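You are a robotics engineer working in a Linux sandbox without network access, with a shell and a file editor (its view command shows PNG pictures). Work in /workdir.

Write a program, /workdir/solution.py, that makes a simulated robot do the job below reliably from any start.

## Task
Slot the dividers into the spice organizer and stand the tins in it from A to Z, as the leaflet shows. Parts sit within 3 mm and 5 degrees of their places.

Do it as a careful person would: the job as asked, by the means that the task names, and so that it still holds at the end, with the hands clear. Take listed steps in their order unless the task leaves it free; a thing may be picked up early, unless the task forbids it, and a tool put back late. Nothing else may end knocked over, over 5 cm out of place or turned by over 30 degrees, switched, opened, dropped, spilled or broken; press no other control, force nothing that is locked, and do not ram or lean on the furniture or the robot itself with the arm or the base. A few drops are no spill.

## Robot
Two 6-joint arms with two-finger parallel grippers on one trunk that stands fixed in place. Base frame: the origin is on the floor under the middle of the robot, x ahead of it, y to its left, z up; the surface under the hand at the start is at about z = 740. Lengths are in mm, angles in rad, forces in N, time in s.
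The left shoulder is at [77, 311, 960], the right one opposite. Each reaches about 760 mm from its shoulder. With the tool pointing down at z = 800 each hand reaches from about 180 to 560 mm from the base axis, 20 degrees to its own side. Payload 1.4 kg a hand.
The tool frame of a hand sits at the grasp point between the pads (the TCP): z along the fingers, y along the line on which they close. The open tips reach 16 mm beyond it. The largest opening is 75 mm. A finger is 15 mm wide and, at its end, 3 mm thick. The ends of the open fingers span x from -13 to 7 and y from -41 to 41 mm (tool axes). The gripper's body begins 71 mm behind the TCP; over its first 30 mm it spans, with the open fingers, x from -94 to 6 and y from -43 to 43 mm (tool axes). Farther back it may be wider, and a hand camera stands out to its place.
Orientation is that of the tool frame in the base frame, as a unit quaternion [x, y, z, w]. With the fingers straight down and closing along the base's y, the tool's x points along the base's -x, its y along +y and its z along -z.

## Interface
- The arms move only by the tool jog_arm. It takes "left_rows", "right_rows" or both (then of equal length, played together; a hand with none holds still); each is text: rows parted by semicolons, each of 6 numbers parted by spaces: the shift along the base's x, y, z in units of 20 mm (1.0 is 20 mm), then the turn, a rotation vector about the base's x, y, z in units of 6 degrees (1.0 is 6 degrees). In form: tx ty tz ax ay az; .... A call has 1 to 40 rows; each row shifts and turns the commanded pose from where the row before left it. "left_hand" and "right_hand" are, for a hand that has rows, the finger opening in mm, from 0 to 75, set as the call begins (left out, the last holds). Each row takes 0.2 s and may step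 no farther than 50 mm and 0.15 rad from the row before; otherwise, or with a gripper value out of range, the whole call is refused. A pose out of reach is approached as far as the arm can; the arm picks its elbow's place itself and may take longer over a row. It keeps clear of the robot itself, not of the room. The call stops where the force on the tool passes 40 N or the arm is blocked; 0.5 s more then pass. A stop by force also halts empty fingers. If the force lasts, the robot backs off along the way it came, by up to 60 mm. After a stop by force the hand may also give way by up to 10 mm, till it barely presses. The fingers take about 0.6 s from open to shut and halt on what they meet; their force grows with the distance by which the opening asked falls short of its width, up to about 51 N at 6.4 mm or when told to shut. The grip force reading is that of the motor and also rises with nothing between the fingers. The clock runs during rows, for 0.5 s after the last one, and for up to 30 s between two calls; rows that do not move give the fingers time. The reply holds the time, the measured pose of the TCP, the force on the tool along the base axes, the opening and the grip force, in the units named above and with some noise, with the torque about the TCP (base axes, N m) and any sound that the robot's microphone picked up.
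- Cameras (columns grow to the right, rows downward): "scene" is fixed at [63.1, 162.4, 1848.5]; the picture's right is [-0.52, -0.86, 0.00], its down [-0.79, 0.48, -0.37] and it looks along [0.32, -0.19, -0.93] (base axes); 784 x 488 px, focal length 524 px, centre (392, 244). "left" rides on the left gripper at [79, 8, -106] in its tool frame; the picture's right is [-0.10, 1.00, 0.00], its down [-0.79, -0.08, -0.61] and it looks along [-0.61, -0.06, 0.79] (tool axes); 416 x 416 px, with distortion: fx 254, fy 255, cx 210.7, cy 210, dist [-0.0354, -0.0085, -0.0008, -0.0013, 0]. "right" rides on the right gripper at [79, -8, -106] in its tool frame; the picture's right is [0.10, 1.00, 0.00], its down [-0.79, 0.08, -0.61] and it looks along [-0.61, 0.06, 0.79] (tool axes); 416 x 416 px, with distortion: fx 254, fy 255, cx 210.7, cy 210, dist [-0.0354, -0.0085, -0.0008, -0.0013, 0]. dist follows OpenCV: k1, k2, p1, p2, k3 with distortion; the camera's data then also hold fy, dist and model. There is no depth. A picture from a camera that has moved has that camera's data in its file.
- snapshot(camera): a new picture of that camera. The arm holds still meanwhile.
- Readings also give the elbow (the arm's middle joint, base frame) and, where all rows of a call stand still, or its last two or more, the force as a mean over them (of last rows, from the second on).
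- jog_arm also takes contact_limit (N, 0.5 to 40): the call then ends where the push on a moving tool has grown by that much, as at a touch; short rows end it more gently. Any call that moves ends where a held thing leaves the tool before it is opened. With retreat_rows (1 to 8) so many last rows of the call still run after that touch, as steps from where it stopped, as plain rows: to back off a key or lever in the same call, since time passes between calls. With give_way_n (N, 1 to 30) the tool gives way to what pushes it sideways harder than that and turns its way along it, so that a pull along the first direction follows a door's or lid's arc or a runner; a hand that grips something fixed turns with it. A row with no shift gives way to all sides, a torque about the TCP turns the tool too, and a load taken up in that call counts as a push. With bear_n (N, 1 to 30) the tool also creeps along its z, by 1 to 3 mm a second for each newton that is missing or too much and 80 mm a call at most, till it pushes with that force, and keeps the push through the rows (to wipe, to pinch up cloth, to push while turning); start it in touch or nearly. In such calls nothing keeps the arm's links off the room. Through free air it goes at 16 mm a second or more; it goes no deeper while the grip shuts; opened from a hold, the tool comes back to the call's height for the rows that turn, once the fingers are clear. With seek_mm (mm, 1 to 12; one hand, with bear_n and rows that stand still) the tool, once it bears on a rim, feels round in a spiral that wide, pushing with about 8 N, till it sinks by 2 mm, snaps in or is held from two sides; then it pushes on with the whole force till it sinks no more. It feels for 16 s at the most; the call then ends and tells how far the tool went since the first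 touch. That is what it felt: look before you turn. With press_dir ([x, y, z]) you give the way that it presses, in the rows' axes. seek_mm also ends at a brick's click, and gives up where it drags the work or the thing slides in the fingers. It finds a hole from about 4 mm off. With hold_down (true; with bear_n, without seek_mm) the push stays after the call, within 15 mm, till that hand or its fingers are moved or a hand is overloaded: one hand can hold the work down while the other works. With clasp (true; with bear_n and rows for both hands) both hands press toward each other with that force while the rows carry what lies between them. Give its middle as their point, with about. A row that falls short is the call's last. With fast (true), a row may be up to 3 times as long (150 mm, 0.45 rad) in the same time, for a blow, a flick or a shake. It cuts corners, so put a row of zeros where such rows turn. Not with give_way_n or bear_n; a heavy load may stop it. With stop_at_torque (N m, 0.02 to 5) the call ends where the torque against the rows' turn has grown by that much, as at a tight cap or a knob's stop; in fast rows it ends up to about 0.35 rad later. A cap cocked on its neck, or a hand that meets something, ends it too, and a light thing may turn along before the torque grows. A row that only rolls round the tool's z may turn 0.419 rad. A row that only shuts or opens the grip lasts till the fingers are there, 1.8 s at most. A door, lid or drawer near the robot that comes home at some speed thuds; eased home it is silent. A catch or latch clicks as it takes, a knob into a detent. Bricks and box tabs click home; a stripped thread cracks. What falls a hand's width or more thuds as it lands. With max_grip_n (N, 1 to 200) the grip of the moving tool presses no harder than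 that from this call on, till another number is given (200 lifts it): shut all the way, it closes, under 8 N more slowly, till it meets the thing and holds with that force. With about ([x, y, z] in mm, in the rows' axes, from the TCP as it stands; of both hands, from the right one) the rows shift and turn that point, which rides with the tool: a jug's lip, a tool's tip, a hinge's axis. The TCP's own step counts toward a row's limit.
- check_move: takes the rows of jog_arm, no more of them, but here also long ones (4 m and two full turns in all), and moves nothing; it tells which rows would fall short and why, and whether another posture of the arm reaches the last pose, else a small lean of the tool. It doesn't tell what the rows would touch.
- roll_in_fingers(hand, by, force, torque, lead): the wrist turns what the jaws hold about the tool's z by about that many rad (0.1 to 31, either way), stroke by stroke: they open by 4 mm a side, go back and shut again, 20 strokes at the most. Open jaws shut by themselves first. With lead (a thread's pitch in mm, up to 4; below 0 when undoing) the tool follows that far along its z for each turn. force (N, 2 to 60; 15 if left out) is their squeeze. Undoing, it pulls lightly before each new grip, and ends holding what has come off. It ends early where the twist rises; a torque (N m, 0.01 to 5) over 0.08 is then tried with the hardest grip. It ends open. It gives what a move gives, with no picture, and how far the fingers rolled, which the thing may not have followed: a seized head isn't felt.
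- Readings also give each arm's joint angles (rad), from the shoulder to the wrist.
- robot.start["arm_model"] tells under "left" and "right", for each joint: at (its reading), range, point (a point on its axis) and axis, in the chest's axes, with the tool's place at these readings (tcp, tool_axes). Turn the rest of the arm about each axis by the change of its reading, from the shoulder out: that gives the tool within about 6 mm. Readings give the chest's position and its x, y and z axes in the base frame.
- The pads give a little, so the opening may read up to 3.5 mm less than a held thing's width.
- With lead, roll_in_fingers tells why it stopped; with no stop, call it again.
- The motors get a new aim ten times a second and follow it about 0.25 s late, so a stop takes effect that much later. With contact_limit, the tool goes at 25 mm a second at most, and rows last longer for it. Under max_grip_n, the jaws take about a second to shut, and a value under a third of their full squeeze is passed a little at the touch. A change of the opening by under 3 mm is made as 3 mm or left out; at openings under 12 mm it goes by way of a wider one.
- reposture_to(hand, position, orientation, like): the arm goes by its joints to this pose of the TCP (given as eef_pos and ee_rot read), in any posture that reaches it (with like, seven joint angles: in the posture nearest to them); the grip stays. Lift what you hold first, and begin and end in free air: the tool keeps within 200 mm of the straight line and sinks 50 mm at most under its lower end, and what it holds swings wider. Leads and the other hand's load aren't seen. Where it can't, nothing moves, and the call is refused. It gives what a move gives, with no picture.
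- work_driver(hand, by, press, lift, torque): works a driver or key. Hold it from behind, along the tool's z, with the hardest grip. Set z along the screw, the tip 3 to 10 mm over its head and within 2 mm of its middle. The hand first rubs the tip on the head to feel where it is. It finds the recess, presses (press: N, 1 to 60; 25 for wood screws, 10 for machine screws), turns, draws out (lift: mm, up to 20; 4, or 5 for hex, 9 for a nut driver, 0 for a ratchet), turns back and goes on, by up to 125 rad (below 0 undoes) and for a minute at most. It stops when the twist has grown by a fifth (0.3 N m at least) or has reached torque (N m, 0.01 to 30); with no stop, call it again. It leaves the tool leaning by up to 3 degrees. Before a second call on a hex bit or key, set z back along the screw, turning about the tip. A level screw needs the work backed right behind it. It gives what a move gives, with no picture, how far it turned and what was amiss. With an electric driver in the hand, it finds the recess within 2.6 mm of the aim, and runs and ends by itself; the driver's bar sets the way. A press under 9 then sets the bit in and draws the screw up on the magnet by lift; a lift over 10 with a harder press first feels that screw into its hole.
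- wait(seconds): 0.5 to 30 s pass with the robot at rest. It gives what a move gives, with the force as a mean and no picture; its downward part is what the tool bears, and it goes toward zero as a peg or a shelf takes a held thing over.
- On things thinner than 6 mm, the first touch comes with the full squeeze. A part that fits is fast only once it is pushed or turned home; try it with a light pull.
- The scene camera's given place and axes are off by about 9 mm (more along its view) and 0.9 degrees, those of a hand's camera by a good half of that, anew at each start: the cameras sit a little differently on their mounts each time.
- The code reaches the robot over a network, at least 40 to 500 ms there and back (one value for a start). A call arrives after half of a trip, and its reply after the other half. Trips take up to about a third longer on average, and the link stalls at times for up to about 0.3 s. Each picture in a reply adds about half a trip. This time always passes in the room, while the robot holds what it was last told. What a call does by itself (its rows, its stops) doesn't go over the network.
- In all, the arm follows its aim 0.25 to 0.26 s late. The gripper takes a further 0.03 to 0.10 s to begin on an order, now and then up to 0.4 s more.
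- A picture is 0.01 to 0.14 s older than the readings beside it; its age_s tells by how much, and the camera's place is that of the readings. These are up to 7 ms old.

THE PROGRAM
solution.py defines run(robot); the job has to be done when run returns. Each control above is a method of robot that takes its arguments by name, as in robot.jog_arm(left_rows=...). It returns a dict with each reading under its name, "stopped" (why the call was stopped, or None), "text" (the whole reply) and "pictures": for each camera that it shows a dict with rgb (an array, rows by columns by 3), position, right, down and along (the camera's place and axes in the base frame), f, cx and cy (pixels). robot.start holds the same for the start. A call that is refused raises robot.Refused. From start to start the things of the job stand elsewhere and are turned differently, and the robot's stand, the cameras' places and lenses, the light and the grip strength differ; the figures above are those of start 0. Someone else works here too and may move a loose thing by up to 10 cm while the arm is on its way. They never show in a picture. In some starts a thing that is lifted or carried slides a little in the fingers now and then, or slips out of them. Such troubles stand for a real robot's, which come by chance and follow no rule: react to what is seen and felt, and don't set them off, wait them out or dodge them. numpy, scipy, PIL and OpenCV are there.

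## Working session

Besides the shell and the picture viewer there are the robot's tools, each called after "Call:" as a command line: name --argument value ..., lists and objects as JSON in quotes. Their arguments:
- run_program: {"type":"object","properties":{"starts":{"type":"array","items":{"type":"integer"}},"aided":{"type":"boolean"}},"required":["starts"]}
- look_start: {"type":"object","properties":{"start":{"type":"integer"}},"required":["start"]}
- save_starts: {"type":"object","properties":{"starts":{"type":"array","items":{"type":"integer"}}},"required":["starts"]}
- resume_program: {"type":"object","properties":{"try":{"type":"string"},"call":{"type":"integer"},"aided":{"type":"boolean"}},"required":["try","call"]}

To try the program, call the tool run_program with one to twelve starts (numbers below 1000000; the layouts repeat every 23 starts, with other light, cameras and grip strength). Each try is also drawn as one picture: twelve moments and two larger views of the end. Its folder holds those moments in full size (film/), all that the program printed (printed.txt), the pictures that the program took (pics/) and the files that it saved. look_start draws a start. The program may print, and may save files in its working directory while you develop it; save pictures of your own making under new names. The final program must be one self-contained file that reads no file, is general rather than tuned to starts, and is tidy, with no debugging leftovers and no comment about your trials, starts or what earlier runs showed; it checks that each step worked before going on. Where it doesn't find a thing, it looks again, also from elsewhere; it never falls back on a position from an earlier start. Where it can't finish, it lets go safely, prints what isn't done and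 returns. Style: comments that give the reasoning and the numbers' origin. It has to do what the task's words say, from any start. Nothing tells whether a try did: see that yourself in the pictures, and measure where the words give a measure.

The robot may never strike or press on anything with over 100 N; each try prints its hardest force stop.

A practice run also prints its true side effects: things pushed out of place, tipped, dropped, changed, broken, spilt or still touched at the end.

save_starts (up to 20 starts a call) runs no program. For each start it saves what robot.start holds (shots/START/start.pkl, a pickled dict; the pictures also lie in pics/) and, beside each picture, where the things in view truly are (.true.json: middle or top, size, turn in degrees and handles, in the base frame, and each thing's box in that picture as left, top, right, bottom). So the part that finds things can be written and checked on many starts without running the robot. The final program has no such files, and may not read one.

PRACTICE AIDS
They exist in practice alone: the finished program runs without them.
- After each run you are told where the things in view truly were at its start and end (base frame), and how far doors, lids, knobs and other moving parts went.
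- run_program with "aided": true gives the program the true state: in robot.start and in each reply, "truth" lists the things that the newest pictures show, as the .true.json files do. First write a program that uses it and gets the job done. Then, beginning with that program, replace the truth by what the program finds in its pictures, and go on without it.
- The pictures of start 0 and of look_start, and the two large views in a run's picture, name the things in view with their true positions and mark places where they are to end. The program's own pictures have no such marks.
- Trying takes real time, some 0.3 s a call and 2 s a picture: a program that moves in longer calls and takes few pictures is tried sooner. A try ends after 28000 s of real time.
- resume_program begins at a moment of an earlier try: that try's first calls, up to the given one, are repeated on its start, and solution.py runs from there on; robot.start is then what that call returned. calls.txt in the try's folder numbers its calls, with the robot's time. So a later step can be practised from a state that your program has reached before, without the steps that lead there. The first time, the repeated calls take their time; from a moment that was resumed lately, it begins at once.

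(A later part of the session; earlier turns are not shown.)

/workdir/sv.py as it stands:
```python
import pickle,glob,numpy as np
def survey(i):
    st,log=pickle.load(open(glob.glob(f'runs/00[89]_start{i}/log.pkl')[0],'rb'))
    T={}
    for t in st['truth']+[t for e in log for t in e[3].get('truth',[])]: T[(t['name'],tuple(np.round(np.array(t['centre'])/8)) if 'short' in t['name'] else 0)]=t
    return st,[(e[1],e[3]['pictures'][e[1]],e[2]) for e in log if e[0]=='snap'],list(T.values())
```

```bash
cd /workdir && cat m/c_vision.py
```

```text
# ---------------------------------------------------------------- pictures and edge fitting

def nominal_mount(hand):
    """The camera's pose in the tool frame, as the task gives it."""
    s = SIDE[hand]
    axes = [[-0.0971 * s, -0.787, -0.6092], [0.9953, -0.077 * s, -0.0592 * s], [0, -0.6121, 0.7908]]
    return frame(Rotation.from_matrix(axes).as_matrix(), [79.4, 7.75 * s, -106.3])


# Corners of a finger in the tool frame, y counted outward from its pad, measured in the hand's own
# pictures: the pad's tip, the outer edge that faces the camera, and the pad's far edge.
FINGER_TIP = np.array([[3.7, 0.2, 16.1], [-6.2, 0.0, 15.4]])
FINGER_OUTER = np.array([[5.5, 2.2, 16.0], [5.1, 7.5, -11.2], [5.7, 22.9, -49.4], [12.0, 18.8, -59.9]])
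FINGER_INNER = np.array([[-6.2, 0.0, 15.4], [-21.9, 0.1, -3.0], [-40.4, 1.5, -23.1], [-55.5, 2.5, -40.2]])
FINGER_ROOT = np.array([[6.0, 0.0, -71.0], [6.0, 24.0, -71.0], [-80.0, 0.0, -71.0], [-70.0, 24.0, -71.0]])
FINGER_CORNERS = np.vstack([FINGER_TIP, FINGER_OUTER, FINGER_INNER, FINGER_ROOT])


def on_finger(points, opening, side):
    return (points + [0, opening / 2, 0]) * [1, side, 1]


def corners_of(low, high):
    return np.array(list(product(*zip(low, high))), float)


class Picture:
    """A picture of a hand's camera, with the joint readings and the opening it was taken at."""

    def __init__(self, arm, data, opening):
        self.arm, self.opening = arm, opening
        self.raw = cv2.GaussianBlur(np.asarray(data["rgb"], np.float32), (0, 0), 0.5)
        self.focal = np.array([data["f"], data.get("fy", data["f"])])
        self.centre = np.array([data["cx"], data["cy"]]) - 0.3      # fits best with pixels counted from 0
        self.lens = data.get("dist", [0.0] * 5)
        axes = Rotation.from_matrix(np.transpose([data["right"], data["down"], data["along"]])).as_matrix()
        self.joints = joints_for(arm.hand, frame(axes, data["position"]) @ inverse(nominal_mount(arm.hand)))
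        self.develop()

    def develop(self):
        """Work out all that depends on the arm's calibration."""
        self.rgb = self.raw * self.arm.white.astype(np.float32)
        self.tool = self.arm.tool_at(self.joints)
        self.camera = self.tool @ self.arm.mount
        self.covered = np.zeros(self.raw.shape[:2], np.uint8)
        self.cover_hand(self.tool, self.opening)
        return self

    def cover_part(self, shape, place):
        self.cover(place, corners_of((*-shape.half, 0), (*shape.half, shape.height)))

    def cover_hand(self, tool, opening, sides=(1, -1)):
        for side in sides:
            self.cover(tool, on_finger(FINGER_CORNERS, opening, side))
        self.cover(tool, corners_of((-94, -47, -90), (9, 47, -63)))

    def cover(self, place, corners):
        """Leave out the pixels behind a convex solid with these corners in its own frame."""
        pixels = self.project(apply(inverse(self.camera) @ place, corners))
        hull = cv2.convexHull(np.round(pixels).astype(np.int32))
        cv2.fillConvexPoly(self.covered, hull, 1)
        cv2.polylines(self.covered, [hull], True, 1, 6)

    def project(self, points):
        """Pixels of points in the camera's frame."""
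        depth = np.maximum(points[..., 2], 1.0)
        x, y = points[..., 0] / depth, points[..., 1] / depth
        k1, k2, p1, p2, k3 = self.lens
        r = np.minimum(x * x + y * y, 2.0)       # beyond the picture's corner the polynomial folds back
        gain = 1 + r * (k1 + r * (k2 + r * k3))
        bent = np.stack([x * gain + 2 * p1 * x * y + p2 * (r + 2 * x * x),
                         y * gain + p1 * (r + 2 * y * y) + 2 * p2 * x * y], -1)
        return bent * self.focal + self.centre

    def pixels_of(self, points):
        """Pixels of points in the world; those behind the camera land far outside."""
        local = apply(inverse(self.camera), points)
        return np.where(local[..., 2:] > 20, self.project(local), -1000.0)

    def on_level(self, pixels, z):
        """The points at this height that the pixels show; very far ones for pixels that look past that level."""
        rays = np.concatenate([(pixels - self.centre) / self.focal, np.ones_like(pixels[..., :1])], -1)
        for _ in range(3):
            rays[..., :2] += (pixels - self.project(100 * rays)) / self.focal
        rays = rays @ self.camera[:3, :3].T
        return self.camera[:3, 3] + rays * (z - self.camera[2, 3]) / np.minimum(rays[..., 2:], -0.01)

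    def sample(self, pixels, image=None, outside=None):
        """Interpolated values at an array of pixels with two leading axes."""
        border = cv2.BORDER_REPLICATE if outside is None else cv2.BORDER_CONSTANT
        return cv2.remap(self.rgb if image is None else image, pixels.astype(np.float32), None, cv2.INTER_LINEAR,
                         borderMode=border, borderValue=outside or 0)

    def shows(self, pixels, border=3):
        """Which pixels lie in the picture and beside the gripper."""
        height, width = self.covered.shape
        column, row = np.moveaxis(np.clip(pixels, -1, width + height).astype(int), -1, 0)
        inside = (column >= border) & (row >= border) & (column < width - border) & (row < height - border)
        return inside & (self.covered[row * inside, column * inside] == 0)


def hidden_by(blocks, eye, points):
    """Which points lie behind one of the axis-aligned blocks, each given as (low corner, high corner)."""
    if len(blocks) == 0:
        return np.zeros(len(points), bool)
    blocks, sight = np.asarray(blocks, float), (eye - points + 1e-9)[:, None]
    low = (blocks[:, 0] + 0.05 - points[:, None]) / sight
    high = (blocks[:, 1] - 0.05 - points[:, None]) / sight
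    enter, leave = np.minimum(low, high).max(2), np.maximum(low, high).min(2)
    return ((leave > np.maximum(enter, 0)) & (enter < 1)).any(1)


def along_lines(lines, step, margin=1.2):
    """Edge samples (point, direction, way to the thing's own side) on lines (start, end, that way)."""
    samples = []
    for start, end, inward in lines:
        span = np.subtract(end, start, dtype=float)
        length = np.linalg.norm(span)
        for at in np.linspace(margin, length - margin, max(2, int((length - 2 * margin) / step) + 1)):
            samples.append([start + span * at / length, span / length, inward])
    return np.array(samples, float)


def steps_in(profiles):
    """The change over two pixels, along profiles that are sampled every half pixel."""
    return profiles[:, 4:] - profiles[:, :-4]


def brightness_of(profiles):
    return profiles.mean((1, 2))[:, None] + 15


@dataclass
class Fit:
    pose: np.ndarray             # of the thing, in the camera's frame
    information: np.ndarray      # of a twist in the thing's frame, for edge errors of one pixel
    support: float               # how many edge samples were found where the pose has them
    share: float                 # the same as a share of those that should be seen


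def scan_edges(picture, where, shape, reach):
    """For the shape's visible edges: the edge strength across each, and how a twist moves each in the picture."""
    edges = shape.edges(inverse(where)[:3, 3])
    points = apply(where, edges[:, 0])
    pixels = picture.project(points)
    along, inward = (picture.project(apply(where, edges[:, 0] + 0.5 * edges[:, k])) - pixels for k in (1, 2))
    length = np.linalg.norm(along, axis=1)
    keep = picture.shows(pixels) & (points[:, 2] > 20) & (length > 0.08)
    offsets = np.arange(-reach - 1, reach + 1.01, 0.5)
    if not keep.any():
        return offsets[2:-2], np.zeros((0, len(offsets) - 4)), np.zeros((0, 6))
    points, pixels, along = points[keep], pixels[keep], along[keep] / length[keep, None]
    normals = along[:, ::-1] * [-1, 1]
    normals *= np.sign((inward[keep] * normals).sum(1))[:, None]
    lines = pixels[:, None] + offsets[:, None] * normals[:, None]
    profiles = sum(picture.sample(lines + k * along[:, None]) for k in (-1, 0, 1)) / 3
    strength = shape.strength(profiles) * picture.shows(lines[:, 2:-2], border=1)
    slope = normals * picture.focal / points[:, 2:]
    slope = np.c_[slope, -(slope * points[:, :2]).sum(1) / points[:, 2]] @ where[:3, :3]
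    return offsets[2:-2], strength, np.c_[slope, np.cross(edges[keep, 0], slope)]


def search_edges(picture, where, shape, spread, reach=26, tries=1200):
    """The random twist from the spread that lays the shape best on edges, by narrowing draws."""
    offsets, strength, motion = scan_edges(picture, where, shape, reach)
    random = np.random.default_rng(0)
    draws = random.normal(size=(tries, spread.shape[1]))
    for blur in (4, 3, 2, 1.5, 1):
        smooth = gaussian_filter1d(np.minimum(strength, 1.5), 2 * blur, axis=1, mode="constant") * blur
        at = np.clip(np.rint(2 * (draws @ (motion @ spread).T + reach)).astype(int), 0, len(offsets) - 1)
        score = smooth[np.arange(len(smooth)), at].sum(1) - 0.3 * (draws ** 2).sum(1)
        best = draws[np.argsort(-score)[:40]]
        scatter = random.normal(size=(tries, 40)) @ (best - best.mean(0)) / np.sqrt(80)
        draws = np.vstack([best, best[random.integers(0, 40, tries)] + scatter])
    return best[0]


def fit_edges(picture, guess, shape, spread, search=False, reaches=(6, 4, 3, 2, 2)):
    """Lay a shape on the picture's edges. The columns of spread are the twists of one standard deviation."""
    state = search_edges(picture, guess, shape, spread) if search else np.zeros(spread.shape[1])
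    for reach in reaches:
        offsets, strength, motion = scan_edges(picture, guess @ from_twist(spread @ state), shape, reach)
        before, middle, after = strength[:, :-2], strength[:, 1:-1], strength[:, 2:]
        peaks = middle * ((middle > before) & (middle >= after))
        pick = np.arange(len(peaks)), (peaks * np.exp(-(offsets[1:-1] / reach) ** 2)).argmax(1)
        curve = np.minimum(before[pick] - 2 * middle[pick] + after[pick], -1e-6)
        found = offsets[1:-1][pick[1]] + np.clip(0.25 * (before[pick] - after[pick]) / curve, -0.5, 0.5)
        trust, slopes, step = np.minimum(peaks[pick], 1) ** 2, motion @ spread, np.zeros_like(state)
        for k in range(8):
            weights = trust / (1 + ((found - slopes @ step) / max(0.5 * reach * 0.75 ** k, 0.6)) ** 2) ** 2
            step = np.linalg.solve(slopes.T @ (slopes * weights[:, None]) + np.eye(len(state)),
                                   slopes.T @ (weights * found) - state)
        state = state + step
    return Fit(guess @ from_twist(spread @ state), motion.T @ (motion * weights[:, None]), weights.sum(),
               weights.sum() / max(len(weights), 1))


def spread_of(shift, turn_degrees):
    return np.diag(np.r_[np.broadcast_to(shift, 3), np.broadcast_to(turn_degrees, 3) * DEG])


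def colour_ratios(rgb):
    """log(red / green) and log(green / blue): they tell a colour whatever its shading."""
    logs = np.log(np.asarray(rgb, np.float32) + 6)
    return logs[..., :2] - logs[..., 1:]


# ---------------------------------------------------------------- the shapes that are fitted

class FingerShape:
    """The outline of both fingers in the tool frame."""

    def __init__(self, opening):
        lines = []
        for side in (1, -1):
            for outline, inward in ((FINGER_OUTER[:3], (0, -side, 0)), (FINGER_INNER, (0, side, 0)),
                                    (FINGER_TIP, (0, 0, -1))):
                corners = on_finger(outline, opening, side)
                lines += [(a, b, inward) for a, b in zip(corners, corners[1:])]
        self.samples = along_lines(lines, 2.8)

    def edges(self, eye):
        return self.samples

    @staticmethod
    def strength(profiles):
        return np.maximum(-steps_in(profiles.mean(2)), 0) / brightness_of(profiles) / 0.2


class BoxShape:
    """The organizer's rim, grooves and foot; contents are blocks that may hide them."""

    def __init__(self, contents=()):
        self.blocks, lines = [((*-BOX_HALF, BOX_FEET), (*BOX_HALF, BOX_FLOOR)), *contents], []
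        for (low, high), axis in product(contents, (0, 1)):
            if high[axis] - low[axis] < 3 * DIVIDER_HALF:        # a divider: its upper edges count too
                inward = np.eye(3)[axis]
                start, across = np.r_[low[:2], high[2]], inward * (high - low)
                lines += [(start, high - across, inward), (start + across, high, -inward)]
        for axis, side in product((0, 1), (1, -1)):
            def at(along, out, z):
                return np.array([along, side * out, z] if axis else [side * out, along, z])

            def block(a, b):
                return np.minimum(a, b), np.maximum(a, b)

            outer, end = BOX_HALF[axis], BOX_HALF[1 - axis]
            back, inner = outer - BOX_WALL, outer - BOX_WALL - GROOVE_DEPTH
            self.blocks.append(block(at(-end, back, BOX_FEET), at(end, outer, BOX_RIM)))
            lines += [(at(-end, outer, BOX_RIM), at(end, outer, BOX_RIM), at(0, -1, 0)),
                      (at(-end, outer, BOX_FEET), at(end, outer, BOX_FEET), (0, 0, 1))]
            grooves = GROOVES if axis else np.zeros(1)
            corner = end - BOX_WALL - GROOVE_DEPTH
            for a, b in zip([-corner, *grooves + GROOVE_HALF], [*grooves - GROOVE_HALF, corner]):
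                self.blocks.append(block(at(a, inner, BOX_FEET), at(b, back + 1, BOX_RIM)))
                lines.append((at(a, inner, BOX_RIM), at(b, inner, BOX_RIM), at(0, 1, 0)))
            for groove, way in product(grooves, (1, -1)):
                lip = at(groove + way * GROOVE_HALF, inner, BOX_RIM)
                lines += [(lip, lip + at(0, GROOVE_DEPTH, 0), at(way, 0, 0)), (lip, lip - [0, 0, 36], at(way, 0, 0))]
        for x, y in product((1, -1), (1, -1)):
            lines.append(((*BOX_HALF * [x, y], BOX_FEET), (*BOX_HALF * [x, y], BOX_RIM), (-x, -y, 0)))
        self.samples = along_lines(lines, 4.0)

    def edges(self, eye):
        return self.samples[~hidden_by(self.blocks, eye, self.samples[:, 0])]

    @staticmethod
    def strength(profiles):
        """Wood is redder than what lies around it, and its lit faces more so than its shaded ones."""
        return np.maximum(steps_in(profiles[..., 0] - 0.75 * profiles[..., 2]), 0) / brightness_of(profiles) / 0.2


class DividerShape:
    """A divider's upper face and its outline: short ones are notched from above, the long one from below."""
    height, rounding = DIVIDER_HEIGHT, 0.0

    def __init__(self, long):
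        half = LONG_HALF if long else SHORT_HALF
        self.half = np.array([half, DIVIDER_HALF])
        notches = GROOVES if long else np.zeros(1)
        pieces = list(zip([-half, *notches + NOTCH_HALF], [*notches - NOTCH_HALF, half]))
        middle, top, t = DIVIDER_HEIGHT / 2, DIVIDER_HEIGHT, DIVIDER_HALF
        spans = [(a, b, 0, middle) if long else (a, b, middle, top) for a, b in pieces]
        spans.append((-half, half, middle, top) if long else (-half, half, 0, middle))
        self.blocks = [((a, -t, low), (b, t, high)) for a, b, low, high in spans]
        self.core = np.array([(x, 0, z) for a, b in pieces for x in np.arange(a + 5, b - 4, 5) for z in (15, 25, 35)])
        upper, upper_ends, outline = [], [], []
        for (a, b), s in product([(-half, half)] if long else pieces, (1, -1)):
            upper += [((a, s * t, top), (b, s * t, top), (0, -s, 0))]
            upper_ends += [((b if s > 0 else a, -t, top), (b if s > 0 else a, t, top), (-s, 0, 0))]
        for (a, b), s in product(pieces if long else [(-half, half)], (1, -1)):
            outline += [((a, s * t, 0), (b, s * t, 0), (0, -s, 1))]
        for e, s in product((1, -1), (1, -1)):
            outline += [((e * half, s * t, 0), (e * half, s * t, top), (-e, -s, 0))]
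            outline += [((x + e * NOTCH_HALF, s * t, 0 if long else middle),
                         (x + e * NOTCH_HALF, s * t, middle if long else top), (e, -s, 0)) for x in notches]
        lower_ends = [((e * half, -t, 0), (e * half, t, 0), (-e, 0, 1)) for e in (1, -1)]
        # Seen end on, only the short edges tell the place along its length, so they are sampled closely.
        self.upper = np.vstack([along_lines(upper, 3.0), along_lines(upper_ends, 0.4)])
        self.outline = np.vstack([along_lines(outline, 3.0), along_lines(lower_ends, 0.4)])

    def edges(self, eye):
        # An edge is part of the outline where just one of its two faces is turned to the eye.
        facing = ((eye - self.outline[:, 0]) * self.outline[:, 2] < 0).sum(1)
        samples = np.vstack([self.upper, self.outline[facing == 1]])
        return samples[~hidden_by(self.blocks, eye, samples[:, 0])]

    @staticmethod
    def strength(profiles):
        """The dividers' wood has more red for its green than the tray, the fingers or the organizer.
        Between its own faces, and before other dividers, only the brightness changes."""
        redder = np.maximum(steps_in(profiles[..., 0] - 1.3 * profiles[..., 1]), 0) / 0.12
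        return (redder + np.abs(steps_in(profiles.mean(2))) / 0.4) / brightness_of(profiles)

    @staticmethod
    def likeness(rgb):
        """Red wood: the first colour ratio is 0.36 and the second 0.43; the organizer has 0.24 and 0.44 or more."""
        first, second = np.moveaxis(colour_ratios(rgb), -1, 0)
        return np.clip((first - 0.4 * second - 0.08) / 0.06, 0, 1) * np.clip((second - 0.6 * first) / 0.08, 0, 1)


def ring(radius, z, angles):
    return np.stack(np.broadcast_arrays(radius * np.cos(angles), radius * np.sin(angles), z), -1)


class TinShape:
    """A tin's outline, and the rim of the end that faces the eye. Both rims are bevelled."""
    half, height, rounding = np.full(2, TIN_RADIUS), TIN_HEIGHT, TIN_RADIUS
    RADIUS, BEVEL = TIN_RADIUS - 0.35, 1.7       # as the edges appear in close pictures
    ROUND = np.arange(0, 360, 10) * DEG

    def edges(self, eye):
        toward, grazing = np.arctan2(eye[1], eye[0]), np.arccos(min(1, self.RADIUS / np.hypot(*eye[:2])))
        samples, near = [], np.abs(wrapped(self.ROUND - toward)) < grazing
        for z, up in ((TIN_HEIGHT, 1), (0.0, -1)):
            angles = self.ROUND if (eye[2] - z) * up > 0 else self.ROUND[near]
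            outward, along = ring(1, 0, angles), ring(1, 0, angles + np.pi / 2)
            core = ring(self.RADIUS - self.BEVEL, z - up * self.BEVEL, angles)
            # On the outline the bevel is seen edge-on; elsewhere its middle makes the edge.
            slant, normals = (outward + [0, 0, up]) / np.sqrt(2), np.cross(along, eye - core)
            normals /= np.linalg.norm(normals, axis=1, keepdims=True)
            fit = (normals * slant).sum(1, keepdims=True)
            normals = np.where(np.abs(fit) > np.sqrt(0.5), normals * np.sign(fit), slant)
            samples.append(np.stack([core + self.BEVEL * normals, along, -outward], 1))
        for angle in (toward - grazing, toward + grazing) if grazing else ():
            samples.append([[ring(self.RADIUS, z, angle), (0, 0, 1), ring(-1, 0, angle)] for z in np.arange(4, 68, 4.0)])
        return np.vstack(samples)

    @staticmethod
    def strength(profiles):
        """Tins come in all colours, so any change counts."""
        return np.linalg.norm(steps_in(profiles), axis=2) / brightness_of(profiles) / 0.25


class NearTinShape(TinShape):
    """From near by the seam under the lid and the label's edges show too, and would otherwise be taken for rims."""
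    RINGS = ((52.7, 17), (41.7, 9), (15.6, 9))       # the height and the number of samples of each

    def edges(self, eye):
        samples = [super().edges(eye)]
        for z, count in self.RINGS:
            angles = np.arctan2(eye[1], eye[0]) + np.linspace(-60, 60, count) * DEG
            samples.append(np.stack([ring(TIN_RADIUS, z, angles), ring(1, 0, angles + np.pi / 2), ring(0, 1, angles)], 1))
        return np.vstack(samples)

    @staticmethod
    def strength(profiles):
        """Highest on a step, and on the middle of a thin line."""
        lines = np.linalg.norm(2 * profiles[:, 2:-2] - profiles[:, 4:] - profiles[:, :-4], axis=2)
        return np.hypot(TinShape.strength(profiles), 1.3 * lines / brightness_of(profiles) / 0.25)


class LeafletShape:
    """An A3 sheet that leans back on a stand. Its frame lies at the middle of its lower edge, x into the stand."""
    HALF, HEIGHT, LEAN = 210.0, 297.0, turn("y", 30 * DEG)
    strength = staticmethod(TinShape.strength)

    def edges(self, eye):
        left, up = np.array([0, self.HALF, 0]), self.HEIGHT * self.LEAN[:3, 2]
        return along_lines([(-left, left, up), (left, left + up, -left), (-left, up - left, left)], 8.0)


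@dataclass
class Partly:
    """What is left to see of a shape behind blocks. The pose is that of the shape in the blocks' frame."""
    shape: object
    blocks: list
    pose: np.ndarray

    def edges(self, eye):
        samples = self.shape.edges(eye)
        return samples[~hidden_by(self.blocks, apply(self.pose, eye), apply(self.pose, samples[:, 0]))]

    def strength(self, profiles):
        return self.shape.strength(profiles)
```

```bash
cd /workdir && cat m/e_misc.py m/d_calib.py; cat t79.py t78.py x15.py
```

```text
def detail_of(picture):
    """From 0 where the picture is plain to 1 on edges and print."""
    grey = cv2.GaussianBlur(np.log(picture.rgb.mean(2) + 15), (0, 0), 0.7)
    detail = np.abs(grey - cv2.GaussianBlur(grey, (0, 0), 1.5))
    grain = np.median(detail[picture.covered == 0])
    return np.clip(detail / max(0.02, 6 * grain) - 0.3, 0, 1)


def find_leaflet(pictures):
    """The pose at which the sheet covers most print and leaves least outside, by narrowing random draws."""
    prints = [cv2.GaussianBlur(detail_of(picture), (0, 0), 2.5) - 0.2 for picture in pictures]
    half, heights = LeafletShape.HALF, np.linspace(20, LeafletShape.HEIGHT - 45, 7)
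    across = np.linspace(12 - half, half - 12, 12)
    sheet, beside = list(product([0], across, heights)), list(product([0], (half + 25, -half - 25), heights))
    points = np.vstack([apply(LeafletShape.LEAN, sheet + beside), [(-35, y, 0) for y in across]])
    signs = np.where(np.arange(len(points)) < len(sheet), 1, -1)
    random = np.random.default_rng(0)
    draws = random.uniform((450, -500, -0.7), (1000, 400, 0.7), (2000, 3))
    for _ in range(6):
        spots, score = apply(pose(*draws.T[:2], TABLE_Z) @ turn("z", draws[:, 2]), points), 0
        for picture, printed in zip(pictures, prints):
            pixels = picture.pixels_of(spots)
            score += (picture.sample(pixels, printed) * picture.shows(pixels)) @ signs
        best = draws[np.argsort(-score)[:25]]
        draws = np.vstack([best, best[random.integers(0, 25, 400)] + random.normal(size=(400, 3)) * best.std(0) / 2])
    guess = pose(*best[0, :2], TABLE_Z) @ turn("z", best[0, 2])
    return refined(pictures, guess, LEAFLET_SHAPE, spread_of((12, 12, 0.1), (0.1, 0.1, 3)))[0]


def plate_side(pictures, box):
    """The organizer's pose, turned round if need be so that its name plate is on the -y wall.

    The plate is black and 88 x 23 mm. Of the two long walls only one may be in view: then the plate
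    is on that one, or else on the other.
    """
    vote = 0.0
    for picture, side in product(pictures, (-1, 1)):
        eye = apply(inverse(box), picture.camera[:3, 3]) - [0, side * BOX_HALF[1], BOX_RIM / 2]
        plate, wall = (colours_at(picture, apply(box, list(product(xs, [side * BOX_HALF[1]], (21, 27, 33)))))
                       for xs in (np.arange(-40, 41, 5), np.r_[-100:-54:5, 55:101:5]))
        if side * eye[1] > 0.25 * np.linalg.norm(eye) and len(plate) > 40 and len(wall) > 25:
            # Wood has much more red than blue, and the plate has none.
            warmth = [np.percentile(colour_ratios(colours).sum(1), 70) for colours in (plate, wall)]
            vote += side * np.clip(1 - 2 * warmth[0] / max(warmth[1], 0.3), -1, 1) * side * eye[1] / np.linalg.norm(eye) ** 3
    say('plate', vote * 1e5)
    return box @ turn("z", np.pi) if vote > 0 else box


BARE_STEP = 5.0


def plain_table(pictures):
    """The points of a grid on which the table or a tray is bare, and how far each is from anything else."""
    # Beyond the table's edge lies a wooden floor.
    maps = [np.float32((cv2.dilate(detail_of(picture), np.ones((3, 3))) < 0.5) & (colour_ratios(picture.rgb)[..., 0] < 0.15))
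            for picture in pictures]
    grid = table_grid(BARE_STEP, TABLE_Z + TRAY_FLOOR / 2)
    bare = np.pad(cv2.medianBlur(np.uint8(carved(pictures, maps, grid) > 0.4), 3), 1)
    return grid, BARE_STEP * cv2.distanceTransform(bare, cv2.DIST_L2, 5)[1:-1, 1:-1]


# ---------------------------------------------------------------- calibration of an arm

class Calibration:
    """Where the tool and its camera truly are for given joint readings.

    The unknowns: an offset of each joint, the sag of four joints under load, the camera's seat on
    its mount, the arm's height over the table, and the organizer's place (x, y, heading).
    """
    OFFSETS, SAG, SEAT, HEIGHT, BOX = slice(0, 6), slice(6, 10), slice(10, 16), 16, slice(17, 20)
    PRIOR = np.r_[np.array([1, 1, 1, 3, 3, 3]) * DEG, np.array([0.15, 0.15, 0.6, 0.6]) * DEG,
                  3, 3, 6, np.full(3, 0.5 * DEG), 5, 40, 40, 8 * DEG]
    JOINT_PLAY = 0.08 * DEG      # what the model leaves unexplained from one pose to the next

    def __init__(self, hand):
        self.hand = hand
        self.forget()

    def forget(self):
        self.values, self.covariance = np.zeros(len(self.PRIOR)), np.diag(self.PRIOR ** 2)
        self.base = np.eye(4)            # lines this arm's world up with the other arm's
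        self.white = np.ones(3)
        self.finger_fit, self.box_guess, self.box_fits = None, np.eye(4), {}

    @property
    def mount(self):
        return nominal_mount(self.hand) @ from_twist(self.values[self.SEAT])

    @property
    def root(self):
        return self.base @ pose(z=self.values[self.HEIGHT])

    @property
    def box(self):
        x, y, heading = self.values[self.BOX]
        return self.base @ self.box_guess @ pose(x, y) @ turn("z", heading)

    def joint_errors(self, joints):
        torques = gravity_torques(joint_frames(self.hand, joints))
        return self.values[self.OFFSETS] + np.r_[0, self.values[self.SAG], 0] * torques

    def tool_at(self, joints):
        return self.root @ forward(self.hand, joints + self.joint_errors(joints))

    def joints_for(self, tool):
        """The joint readings at which the tool truly has this pose (or stack of poses)."""
        true = joints_for(self.hand, inverse(self.root) @ tool)
        if true.ndim > 1:        # near enough for a check of reach
            return true - self.values[self.OFFSETS]
        return true - self.joint_errors(true - self.joint_errors(true))

    def sensitivity(self, joints, thing):
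        """How the unknowns, and single joints, shift the camera against a thing, as twists in the thing's frame."""
        frames = joint_frames(self.hand, joints + self.joint_errors(joints))
        seen = inverse(thing) @ self.root
        by_joint = np.transpose([adjoint(seen @ at)[:, 3 + "xyz".index(axis)] for at, axis in zip(frames, JOINT_AXES)])
        by_seat = adjoint(seen @ frames[-1] @ WRIST_TO_TOOL @ self.mount)
        by_box = -np.eye(6)[:, [0, 1, 5]]
        return np.c_[by_joint, (by_joint * gravity_torques(frames))[:, 1:5], by_seat, np.eye(6)[:, 2], by_box], by_joint

    def box_spread(self, joints):
        """How far the organizer may appear from where it is expected, in the form that fit_edges takes."""
        slopes, _ = self.sensitivity(joints, self.box)
        return np.linalg.cholesky(slopes @ self.covariance @ slopes.T + spread_of(1.5, 0.4) ** 2)

    def solve(self):
        """Robust least squares over the fit of the fingers and all fits of the organizer."""
        for _ in range(6):
            terms = []
            if self.finger_fit is not None:
                slopes = np.zeros((6, len(self.values)))
                slopes[:, self.SEAT] = adjoint(self.mount)
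                terms.append((to_twist(self.mount @ self.finger_fit.pose), slopes, self.finger_fit,
                              spread_of(0.3, 0.2) ** 2))
            for picture, fit in self.box_fits.items():
                slopes, by_joint = self.sensitivity(picture.joints, self.box)
                error = to_twist(inverse(self.box) @ self.tool_at(picture.joints) @ self.mount @ fit.pose)
                terms.append((error, slopes, fit, by_joint @ by_joint.T * self.JOINT_PLAY ** 2))
            normal, pull = np.diag(self.PRIOR ** -2.0), -self.values / self.PRIOR ** 2
            for error, slopes, fit, floor in terms:
                noise = np.linalg.inv(fit.information + np.linalg.inv(spread_of(50, 20) ** 2)) + floor
                doubt = error @ np.linalg.solve(noise + slopes @ self.covariance @ slopes.T, error)
                weight = np.linalg.inv(noise) / max(1, doubt / 25)
                normal += slopes.T @ weight @ slopes
                pull -= slopes.T @ weight @ error
            self.covariance = np.linalg.inv(normal)
            self.values = self.values + self.covariance @ pull

    def learn_white(self, pictures):
        """The table is grey and fills most of the work area, so its median colour gives the cast."""
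        x, y = np.meshgrid(np.arange(250, 800, 10), np.arange(-650, 450, 10))
        colours = []
        for picture in pictures:
            pixels = picture.pixels_of(np.stack([x, y, np.full(x.shape, TABLE_Z)], -1))
            colours.append(picture.sample(pixels, picture.raw)[picture.shows(pixels)])
        ratios = colour_ratios(np.vstack(colours))
        cast = np.median(ratios, 0)
        for width in (0.2, 0.12, 0.08):
            cast = np.median(ratios[np.linalg.norm(ratios - cast, axis=1) < width], 0)
        self.white = np.exp([-cast[0], 0, cast[1]])

    def learn_fingers(self, pictures):
        """In the mean of several pictures only the fingers stay sharp; they show the camera's seat."""
        mean = copy(pictures[0])
        mean.rgb, mean.covered = np.mean([p.develop().rgb for p in pictures], 0), np.zeros_like(mean.covered)
        guess = inverse(nominal_mount(self.hand))
        spread = adjoint(inverse(guess)) @ np.diag(self.PRIOR[self.SEAT])
        fit = fit_edges(mean, guess, FingerShape(mean.opening), spread, search=True)
        if fit.share > 0.4:
            self.finger_fit = fit
            self.solve()

    def fit_box(self, picture, search):
        spread = self.box_spread(picture.joints) if search else spread_of(0.4, 0.1)
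        return fit_edges(picture, inverse(picture.develop().camera) @ self.box, EMPTY_BOX, spread, search,
                         reaches=(10, 6, 4, 3, 2, 2) if search else (3, 2))

    def learn_box(self, close, distant):
        """Learn from pictures of the empty organizer. Returns the share of its edges that each close one confirms.

        A single picture may fit a wrong pose well and mislead the others. So each close one gets its turn
        to come first, and each picture is fitted once more against what the others say.
        """
        prior, outcomes = (self.values, self.covariance), []
        for first in range(len(close)):
            (self.values, self.covariance), self.box_fits = prior, {}
            for picture in 2 * (close[first:] + close[:first] + distant):
                if self.box_fits.pop(picture, None):
                    self.solve()
                fit = self.fit_box(picture, search=True)
                if fit.support > 90 and fit.share > 0.33:
                    self.box_fits[picture] = fit
                    self.solve()
            outcomes.append(([self.fit_box(picture, search=False).share for picture in close], self.values, self.covariance))
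            say('  cal', first, np.round(outcomes[-1][0], 2), len(self.box_fits), self.values[:6] / DEG)
            if min(outcomes[-1][0]) > 0.42:
                break
        shares, self.values, self.covariance = max(outcomes, key=lambda outcome: sum(outcome[0]))
        return np.array(shares)
from dv import *
import re
D=pickle.load(open('runs/046_start58/probe.pkl','rb'));B=[];free=[]
for hand,op,P,t in D:
    m=re.search(r'row (\d+): ([^;]*); short by ([\d.]+)',t)
    if not m: free.append((hand,op,P[-1]));continue
    k=int(m[1])-1
    if 'body' not in m[2]: print(m[2]);continue
    d=(P[1]-P[0])[:3,3]/3
    B.append((hand,op,pose(*-d*min(float(m[3]),3))@P[k],k,d,float(m[3])))
pickle.dump((B,free),open('/tmp/B.pkl','wb'))
print(len(D),len(B),len(free),np.bincount([b[3] for b in B]),np.percentile([b[5] for b in B],[5,50,95]))
R=[]
for hand,op,T,k,d,s in B:
    S=hand_spheres(op);Pp=apply(T,S[:,:3]);g=np.array([s.distance(Pp)-S[:,3] for s in ROBOT]);i,j=np.unravel_index(g.argmin(),g.shape)
    R.append((g.min(),i,j,*T[:3,3],yaw_of(T)/DEG,lean_of(T)/DEG,d[2],k,op,hand=='left'))
R=np.array(R);print(np.percentile(R[:,0],[0,10,25,50,75,90,100]))
print(np.percentile([clearance(T,hand_spheres(op),ROBOT,-1e3) for h,op,T in free],[0,10,25,50,75,90,100]))
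from PIL import Image,ImageDraw
im=Image.new('RGB',(1500,700),'white');dr=ImageDraw.Draw(im)
for r in R:
    c=(255,0,0) if r[0]>20 else (255,150,0) if r[0]>10 else (0,160,0) if r[0]>0 else (0,0,255)
    for x,y in ((250+r[4]*.4,650-(r[0]+20)*9),(750+r[6]*1.3,650-(r[0]+20)*9),(1050+r[7]*7,650-(r[0]+20)*9)): dr.ellipse((x-2,y-2,x+2,y+2),fill=c)
for v in range(-20,51,10): dr.line((0,650-(v+20)*9,1500,650-(v+20)*9),fill='gray');dr.text((0,650-(v+20)*9),str(v),fill='black')
im.save('v/s.png')
from dv import *
def info(run,ns):
    C=pickle.load(open(f'runs/{run}/calls.pkl','rb'));M=open(f'runs/{run}/moves.txt').read().splitlines()
    st=pickle.load(open(sorted(glob.glob(f'runs/{run}/cp*.pkl'),key=lambda f:int(f.split('cp')[-1][:-4]))[-1],'rb'))
    for (hand,want,got,F,_,touch,rest),m in zip(C,M):
        if int(m.split()[0][1:]) in ns:
            d=st['arms'][hand=='right'];c=Calibration(hand);c.values,c.base=d['values'],d['base']
            S=hand_spheres(40)
            for tag,R in (('got',got),('want',want)):
                T=c.tool_at(joints_for(hand,R));o=[]
                for X in (T,inverse(c.base)@T,R):
                    P=apply(X,S[:,:3]);g=np.array([s.distance(P)-S[:,3] for s in ROBOT]);i,k=np.unravel_index(g.argmin(),g.shape);o.append(f'{g.min():.0f} s{i} k{k} {P[k].round()}')
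                print(m[:22],tag,T[:3,3].round(),round(yaw_of(T)/DEG),round(lean_of(T)/DEG),' | '.join(o))
info('045_start58',(379,381));info('045_start53',(430,431,438));info('045_start56',(55,64));info('044_start6',(435,))
import re
def main(robot):
    arms, bench = set_up(robot); rng = np.random.default_rng(1); out = []
    for a in arms: a.park()
    for it in range(900):
        arm = arms[it % 2]
        if it in (0, 1): arm.grip(50)
        if it in (450, 451): arm.grip(16)
        for _ in range(500):
            T = hand_pose([rng.uniform(190, 330), rng.uniform(-560, 560), rng.uniform(765, 900)], rng.uniform(-np.pi, np.pi), rng.uniform(0, 60) * DEG * rng.uniform() ** .5)
            d = np.array([-1, 0, 0.]) if rng.uniform() < .6 else np.array([0, 0, -1.])
            P = pose(*np.outer(d, np.arange(-13, 14) * 3.)) @ T
            if joint_room(arm.joints_for(P)).min() < 0.1: continue
            g = clearance(P, hand_spheres(50), ROBOT, -1e3)
            if g[0] > 35 and g[-1] < 8 and P[-1][2, 3] > 750: break
        else: continue
        cmds = [arm.command] + list(P)
        rows = [np.r_[(b[:3, 3] - a[:3, 3]) / 20, to_twist(b @ inverse(a))[3:] / (6 * DEG)] for a, b in zip(cmds, cmds[1:])]
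        try: r = robot.check_move(**{arm.hand + '_rows': "; ".join(" ".join(f"{v:.5f}" for v in row) for row in rows)})
        except robot.Refused as e: say('refused', e); continue
        out.append((arm.hand, arm.opening, P, r['text']))
        if it < 4: say(r['text'][:700], list(r.keys()))
    pickle.dump(out, open('probe.pkl', 'wb'))
```

```bash
cd /workdir && ./mk.sh && python t78.py && cat t71.py && cat dv.py mk.sh
```

```text
#379 767 r stand_in 5  got [ 297. -126.  834.] 28 42 12 s0 k0 [ 169. -185.  864.] | 16 s0 k0 [ 175. -186.  864.] | 16 s0 k0 [ 176. -191.  863.]
#379 767 r stand_in 5  want [ 299. -129.  810.] 27 42 5 s0 k0 [ 169. -185.  839.] | 11 s0 k0 [ 175. -186.  839.] | 12 s0 k0 [ 176. -191.  836.]
#381 769 r stand_in 4  got [ 293. -128.  831.] 28 40 10 s0 k0 [ 166. -188.  865.] | 14 s0 k0 [ 172. -189.  865.] | 14 s0 k0 [ 173. -193.  863.]
#381 769 r stand_in 4  want [ 299. -129.  810.] 27 42 5 s0 k0 [ 169. -185.  839.] | 11 s0 k0 [ 175. -186.  839.] | 12 s0 k0 [ 176. -191.  836.]
#430 900 r approach 4  got [293. -55. 821.] 161 30 11 s0 k7 [176. -51. 855.] | 9 s0 k7 [174. -51. 855.] | 9 s0 k7 [174. -50. 854.]
#430 900 r approach 4  want [292. -54. 805.] 161 30 9 s0 k7 [175. -51. 839.] | 7 s0 k7 [173. -51. 839.] | 7 s0 k7 [173. -50. 837.]
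#431 901 r approach 7  got [292. -55. 821.] 161 30 11 s0 k7 [175. -51. 855.] | 9 s0 k7 [173. -51. 855.] | 9 s0 k7 [174. -51. 853.]
#431 901 r approach 7  want [292. -54. 770.] 161 30 5 s0 k3 [190. -19. 869.] | 4 s0 k3 [187. -19. 869.] | 3 s0 k3 [188. -17. 866.]
#438 909 r approach 4  got [298. -53. 773.] 161 30 13 s0 k3 [196. -18. 873.] | 11 s0 k3 [194. -17. 873.] | 10 s0 k3 [195. -15. 870.]
#438 909 r approach 4  want [296. -53. 769.] 161 30 9 s0 k3 [194. -18. 868.] | 7 s0 k3 [192. -17. 868.] | 6 s0 k3 [193. -15. 865.]
#55 146 r travel 19  l got [ 204. -370.  859.] -89 4 31 s2 k11 [ 169. -372.  945.] | 28 s0 k61 [ 177. -369.  855.] | 33 s0 k49 [ 182. -386.  857.]
#55 146 r travel 19  l want [ 204. -371.  855.] -90 5 30 s0 k61 [ 180. -366.  851.] | 27 s0 k61 [ 177. -370.  851.] | 32 s0 k49 [ 181. -387.  853.]
#64 160 r approach 5   got [ 207. -370.  788.] -89 25 14 s0 k221 [ 164. -342.  837.] | 11 s0 k205 [ 161. -348.  831.] | 14 s0 k197 [ 164. -387.  849.]
#64 160 r approach 5   want [ 206. -371.  773.] -89 25 6 s0 k11 [ 171. -343.  854.] | 3 s0 k11 [ 168. -346.  854.] | 6 s0 k11 [ 172. -343.  852.]
#435 954 r approach 5  got [218.  45. 813.] 97 20 31 s0 k204 [179.  17. 859.] | 25 s0 k168 [174.  40. 854.] | 25 s0 k128 [174.  71. 853.]
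#435 954 r approach 5  want [219.  45. 804.] 97 20 28 s0 k180 [176.  60. 859.] | 23 s0 k184 [172.  40. 851.] | 22 s0 k160 [169.  77. 858.]
# kinematic dry run of the whole job on all layouts
from dv import *
from multiprocessing import Pool
def fake_play(self,path,rest=2,opening=None,touching=False,**o):
    if len(path):
        if not np.isfinite(path).all() or np.array(path)[:,2].min()<-1.3: raise Trouble(f"the {self.hand} arm cannot reach")
        self.minroom=min(getattr(self,'minroom',9),joint_room(np.array(path)).min())
        self.command=forward(self.hand,path[-1])
    self.reply=dict(self.reply);h=self.hand
    self.reply[h+'_eef_pos']=self.command[:3,3];self.reply[h+'_ee_rot']=Rotation.from_matrix(self.command[:3,:3]).as_quat()
    if opening is not None: self.reply[h+'_gripper_width']=opening
Arm.play=fake_play
Arm.look=lambda self: True
def scene(i):
    f=f'/tmp/scene{i}.pkl'
    if not os.path.exists(f):
        A,P,T=calibrated(i);P=P['left']+P['right'];arms,bench=set_up(R0);bench.move_box(tpose(T[0]))
        bench.leaflet,bench.bare=find_leaflet(P),plain_table(P);notice_tins(bench,P);notice_dividers(bench,P)
        sh=[t for t in T if 'short' in t['name']]
        for p in bench.parts:
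            c=[t for t in T if t['name']==p.name]
            if 'short' in p.name: c=sh[bench.parts.index(p):]
            if c: p.pose=tpose(c[0])
        pickle.dump((bench.box,bench.leaflet,bench.bare,[p.pose for p in bench.parts]),open(f,'wb'))
    return pickle.load(open(f,'rb'))
def one(a):
    i,seed=a;rng=np.random.default_rng(seed*100+i)
    arms,bench=set_up(R0);box,bench.leaflet,bench.bare,poses=scene(i)
    J=pose(*rng.normal(size=2)*5*(seed>0))
    bench.move_box(J@box);bench.leaflet=J@bench.leaflet
    for p,q in zip(bench.parts,poses):
        if q is not None: p.pose,p.lost=J@q,False
    for arm in arms:
        if seed: arm.values[:6]=rng.normal(size=6)*np.array([.3,.5,.5,2.5,2,2])*DEG
        arm.park()
    out=[];t0=time.time()
    for part,(_,home0) in zip(bench.parts,steps_of(bench)):
        if part.pose is None: continue
        s='';how=HANDLING[part.shape]
        for k in range(8):
            try:
                m=plan(arms,bench,part,home0);arm=m.arm;home=inverse(bench.box)@m.goal
                s+=f"{arm.hand[0]}{lean_of(m.grip)/DEG:.0f}"
                if part.home is not None:
                    arm.travel(arm.raised(m.goal@m.grip));part.done=True;break
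                if arm.part is None:
                    part.tried.append(m.start@m.grip)
                    hover=arm.raised(m.start@m.grip)
                    if lean_of(m.grip)>32*DEG:
                        first=viewpoint(arm,apply(m.start,(0,0,50)),200,yaw_of(hover),25*DEG,bench.solids())
                        if first is not None: arm.travel(first,opening=how.wide)
                        else: s+='v'
                    arm.travel(hover,opening=how.wide);arm.slide(m.start@m.grip);arm.grip(2*part.shape.half[1])
                    b=joints_for(arm.hand,arm.command)[2]+1.33
                    if b<.4: s+=f'b{b:.2f}'
                    arm.part,arm.held=part,inverse(m.grip);arm.rise()
                part.tried.append(m.goal@m.grip)
                if not m.final:
                    arm.travel(arm.raised(m.goal@m.grip));arm.slide(m.goal@m.grip);let_go(arm,how.wide);s+='>';continue
                if part.shape is TIN_SHAPE: arm.travel(arm.raised(m.goal@m.grip))
                else:
                    arm.travel(m.goal@pose(z=SLOT_DEPTH+18)@m.grip);post_watcher(arm,m.goal,16)
                    w=arm.other;v=apply(inverse(m.goal),(w.tool@w.mount)[:3,3])-[0,0,45]
                    s+=f'w{np.arctan2(abs(v[0]),abs(v[1]))/DEG:.0f}/{np.linalg.norm(v):.0f}'*int(np.arctan2(abs(v[0]),abs(v[1]))>33*DEG or np.linalg.norm(v)>380)
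                arm.slide(m.goal@m.grip);let_go(arm,how.narrow,home)
                if part.shape is not TIN_SHAPE or lean_of(m.grip)<27*DEG: part.done=True;break
                s+='.'
            except Trouble as e:
                s+='['+str(e)[:24]+']'
                for x in arms: x.rise()
        if not part.done:
            s+='FAIL';part.home=home0;bench.move_box(bench.box)
            for x in arms: x.part=None
        out.append(s)
    n=0
    for arm,x in product(arms,(-85,85)):
        try: n+=arm.view(apply(bench.box,(x,0,TIN_HEIGHT)),230,0,5) is not None
        except Trouble as e: out.append('[insp '+str(e)[:20]+']')
    odd=[f'{p.name[:3]}:{s[:110]}' for p,s in zip(bench.parts+[Part('---',None)]*4,out) if any(c in s for c in '[Fwbv>')]
    return f'{i%23}/{seed} {time.time()-t0:.0f}s i{n} room {min(a.minroom for a in arms):.2f} '+' '.join(odd)
if __name__=='__main__':
    jobs=[(23+i,s) for i in eval(sys.argv[1]) for s in eval(sys.argv[2])]
    print('\n'.join(Pool(2).map(one,jobs,1)))
import os;os.environ['OPENBLAS_NUM_THREADS']='1'
import glob,pickle,sys,time
for f in sorted(glob.glob('/workdir/m/[a-y]_*.py')): exec(compile(open(f).read(),f,'exec'))
np.set_printoptions(precision=2,suppress=True,linewidth=190)
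cv2.setNumThreads(1)
from sv import survey
def big(p,s=1,g=1): return cv2.resize((255*(np.clip(p.rgb[...,::-1],0,255)/255)**g).astype(np.uint8),None,fx=s,fy=s,interpolation=cv2.INTER_CUBIC)
def dots(im,uv,s=1,col=(0,255,0),r=10):
    for u in np.reshape(uv,(-1,2)):
        if abs(u).max()<3000: cv2.circle(im,(int((u[0]+.5)*s*16-8),int((u[1]+.5)*s*16-8)),r,col,-1,cv2.LINE_AA,4)
def show(im,p,T,shape,s=1,col=(0,255,0),r=10): dots(im,p.project(apply(T,shape.edges(inverse(T)[:3,3])[:,0])),s,col,r)
def txt(im,t,at=(4,16)): cv2.putText(im,str(t),at,0,.5,(0,0,0),3);cv2.putText(im,str(t),at,0,.5,(0,255,255),1)
def grid(ims,n,name='s'):
    ims=list(ims)
    while len(ims)%n: ims.append(np.zeros_like(ims[0]))
    cv2.imwrite(f'/workdir/v/{name}.png',np.vstack([np.hstack(ims[i:i+n]) for i in range(0,len(ims),n)]))
def tw(T): return to_twist(T)*[1,1,1,57.3,57.3,57.3]
def tpose(t): return pose(t['centre'][0],t['centre'][1],t['foot_top_z'][0])@turn('z',t['yaw']*DEG)
def calibrated(i):
    st,V,T=survey(i);C=pickle.load(open('/workdir/cal.pkl','rb'))[i];A={};P={}
    for h in C:
        c=A[h]=Calibration(h);c.values,c.base,c.white,c.box_guess=C[h]
        P[h]=[Picture(c,p,r[h+'_gripper_width']) for cam,p,r in V if cam==h]
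    return A,P,T
class Lazy:
    def __init__(self,L): self.L=L;self.c={}
    def __len__(self): return len(self.L)
    def __iter__(self): return (self.make(k) for k in range(len(self.L)))
    def make(self,k):
        e=self.L[k];c=Calibration(e['hand']);c.values,c.base,c.white,c.box_guess=e['cal']
        p=Picture(c,e['data'],e['opening']);p.truth=e['truth'];p.tag=e['tag'];p.e=e;p.index=k;return p
    def __getitem__(self,k):
        if isinstance(k,slice): return [self[i] for i in range(len(self.L))[k]]
        if k not in self.c: self.c[k]=self.make(k)
        return self.c[k]
    def tagged(self,t): return (self.make(k) for k,e in enumerate(self.L) if e['tag'].startswith(t))
def load(run): return Lazy(pickle.load(open(glob.glob(f'/workdir/runs/{run}*')[0]+'/log.pkl','rb')))
def checkpoint(*a): pass
SAID=[]
def say(*a): SAID.append(a)
class TinStub: half=np.array([20.,20.]);height=70.;rounding=20.
def shape_of(n): return LONG_SHAPE if 'long' in n else SHORT_SHAPE if 'short' in n else TinStub
def world(i):
    T=survey(23+i)[2];bench=Bench();bench.box=tpose(T[0])
    bench.parts=[Part(t['name'],shape_of(t['name']),tpose(t)) for t in T[1:]]
    A={h:Calibration(h) for h in SIDE}
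    for a in A.values(): a.bench=bench
    return bench,A
def tpl(): pass

class R0:
    start={h+'_ee_rot':[0,1,0,0] for h in SIDE}|{h+'_eef_pos':[260,460*SIDE[h],970] for h in SIDE}|{h+'_gripper_width':75 for h in SIDE}
def bench_at(p):
    arms,b=set_up(R0);b.box,b.leaflet=p.e['box'],p.e['leaflet']
    for q,v in zip(b.parts,p.e['parts']): q.pose,q.lost,q.home=v
    return b
def final_cal(P,n=None):
    """give the survey pictures their arm's final calibration"""
    for h in SIDE:
        last=[p for p in P if p.e['hand']==h and p.e['leaflet'] is not None][0].arm
        for p in P[:n]:
            if p.e['hand']==h: p.arm=last;p.develop()
def said():
    for s in SAID:
        if s[0]!='   fit': print(*s)
    SAID.clear()
#!/bin/bash
# mk.sh extra.py : development build
cd /workdir; cat m/[a-y]_*.py m/z_dev.py "$@" > solution.py
```

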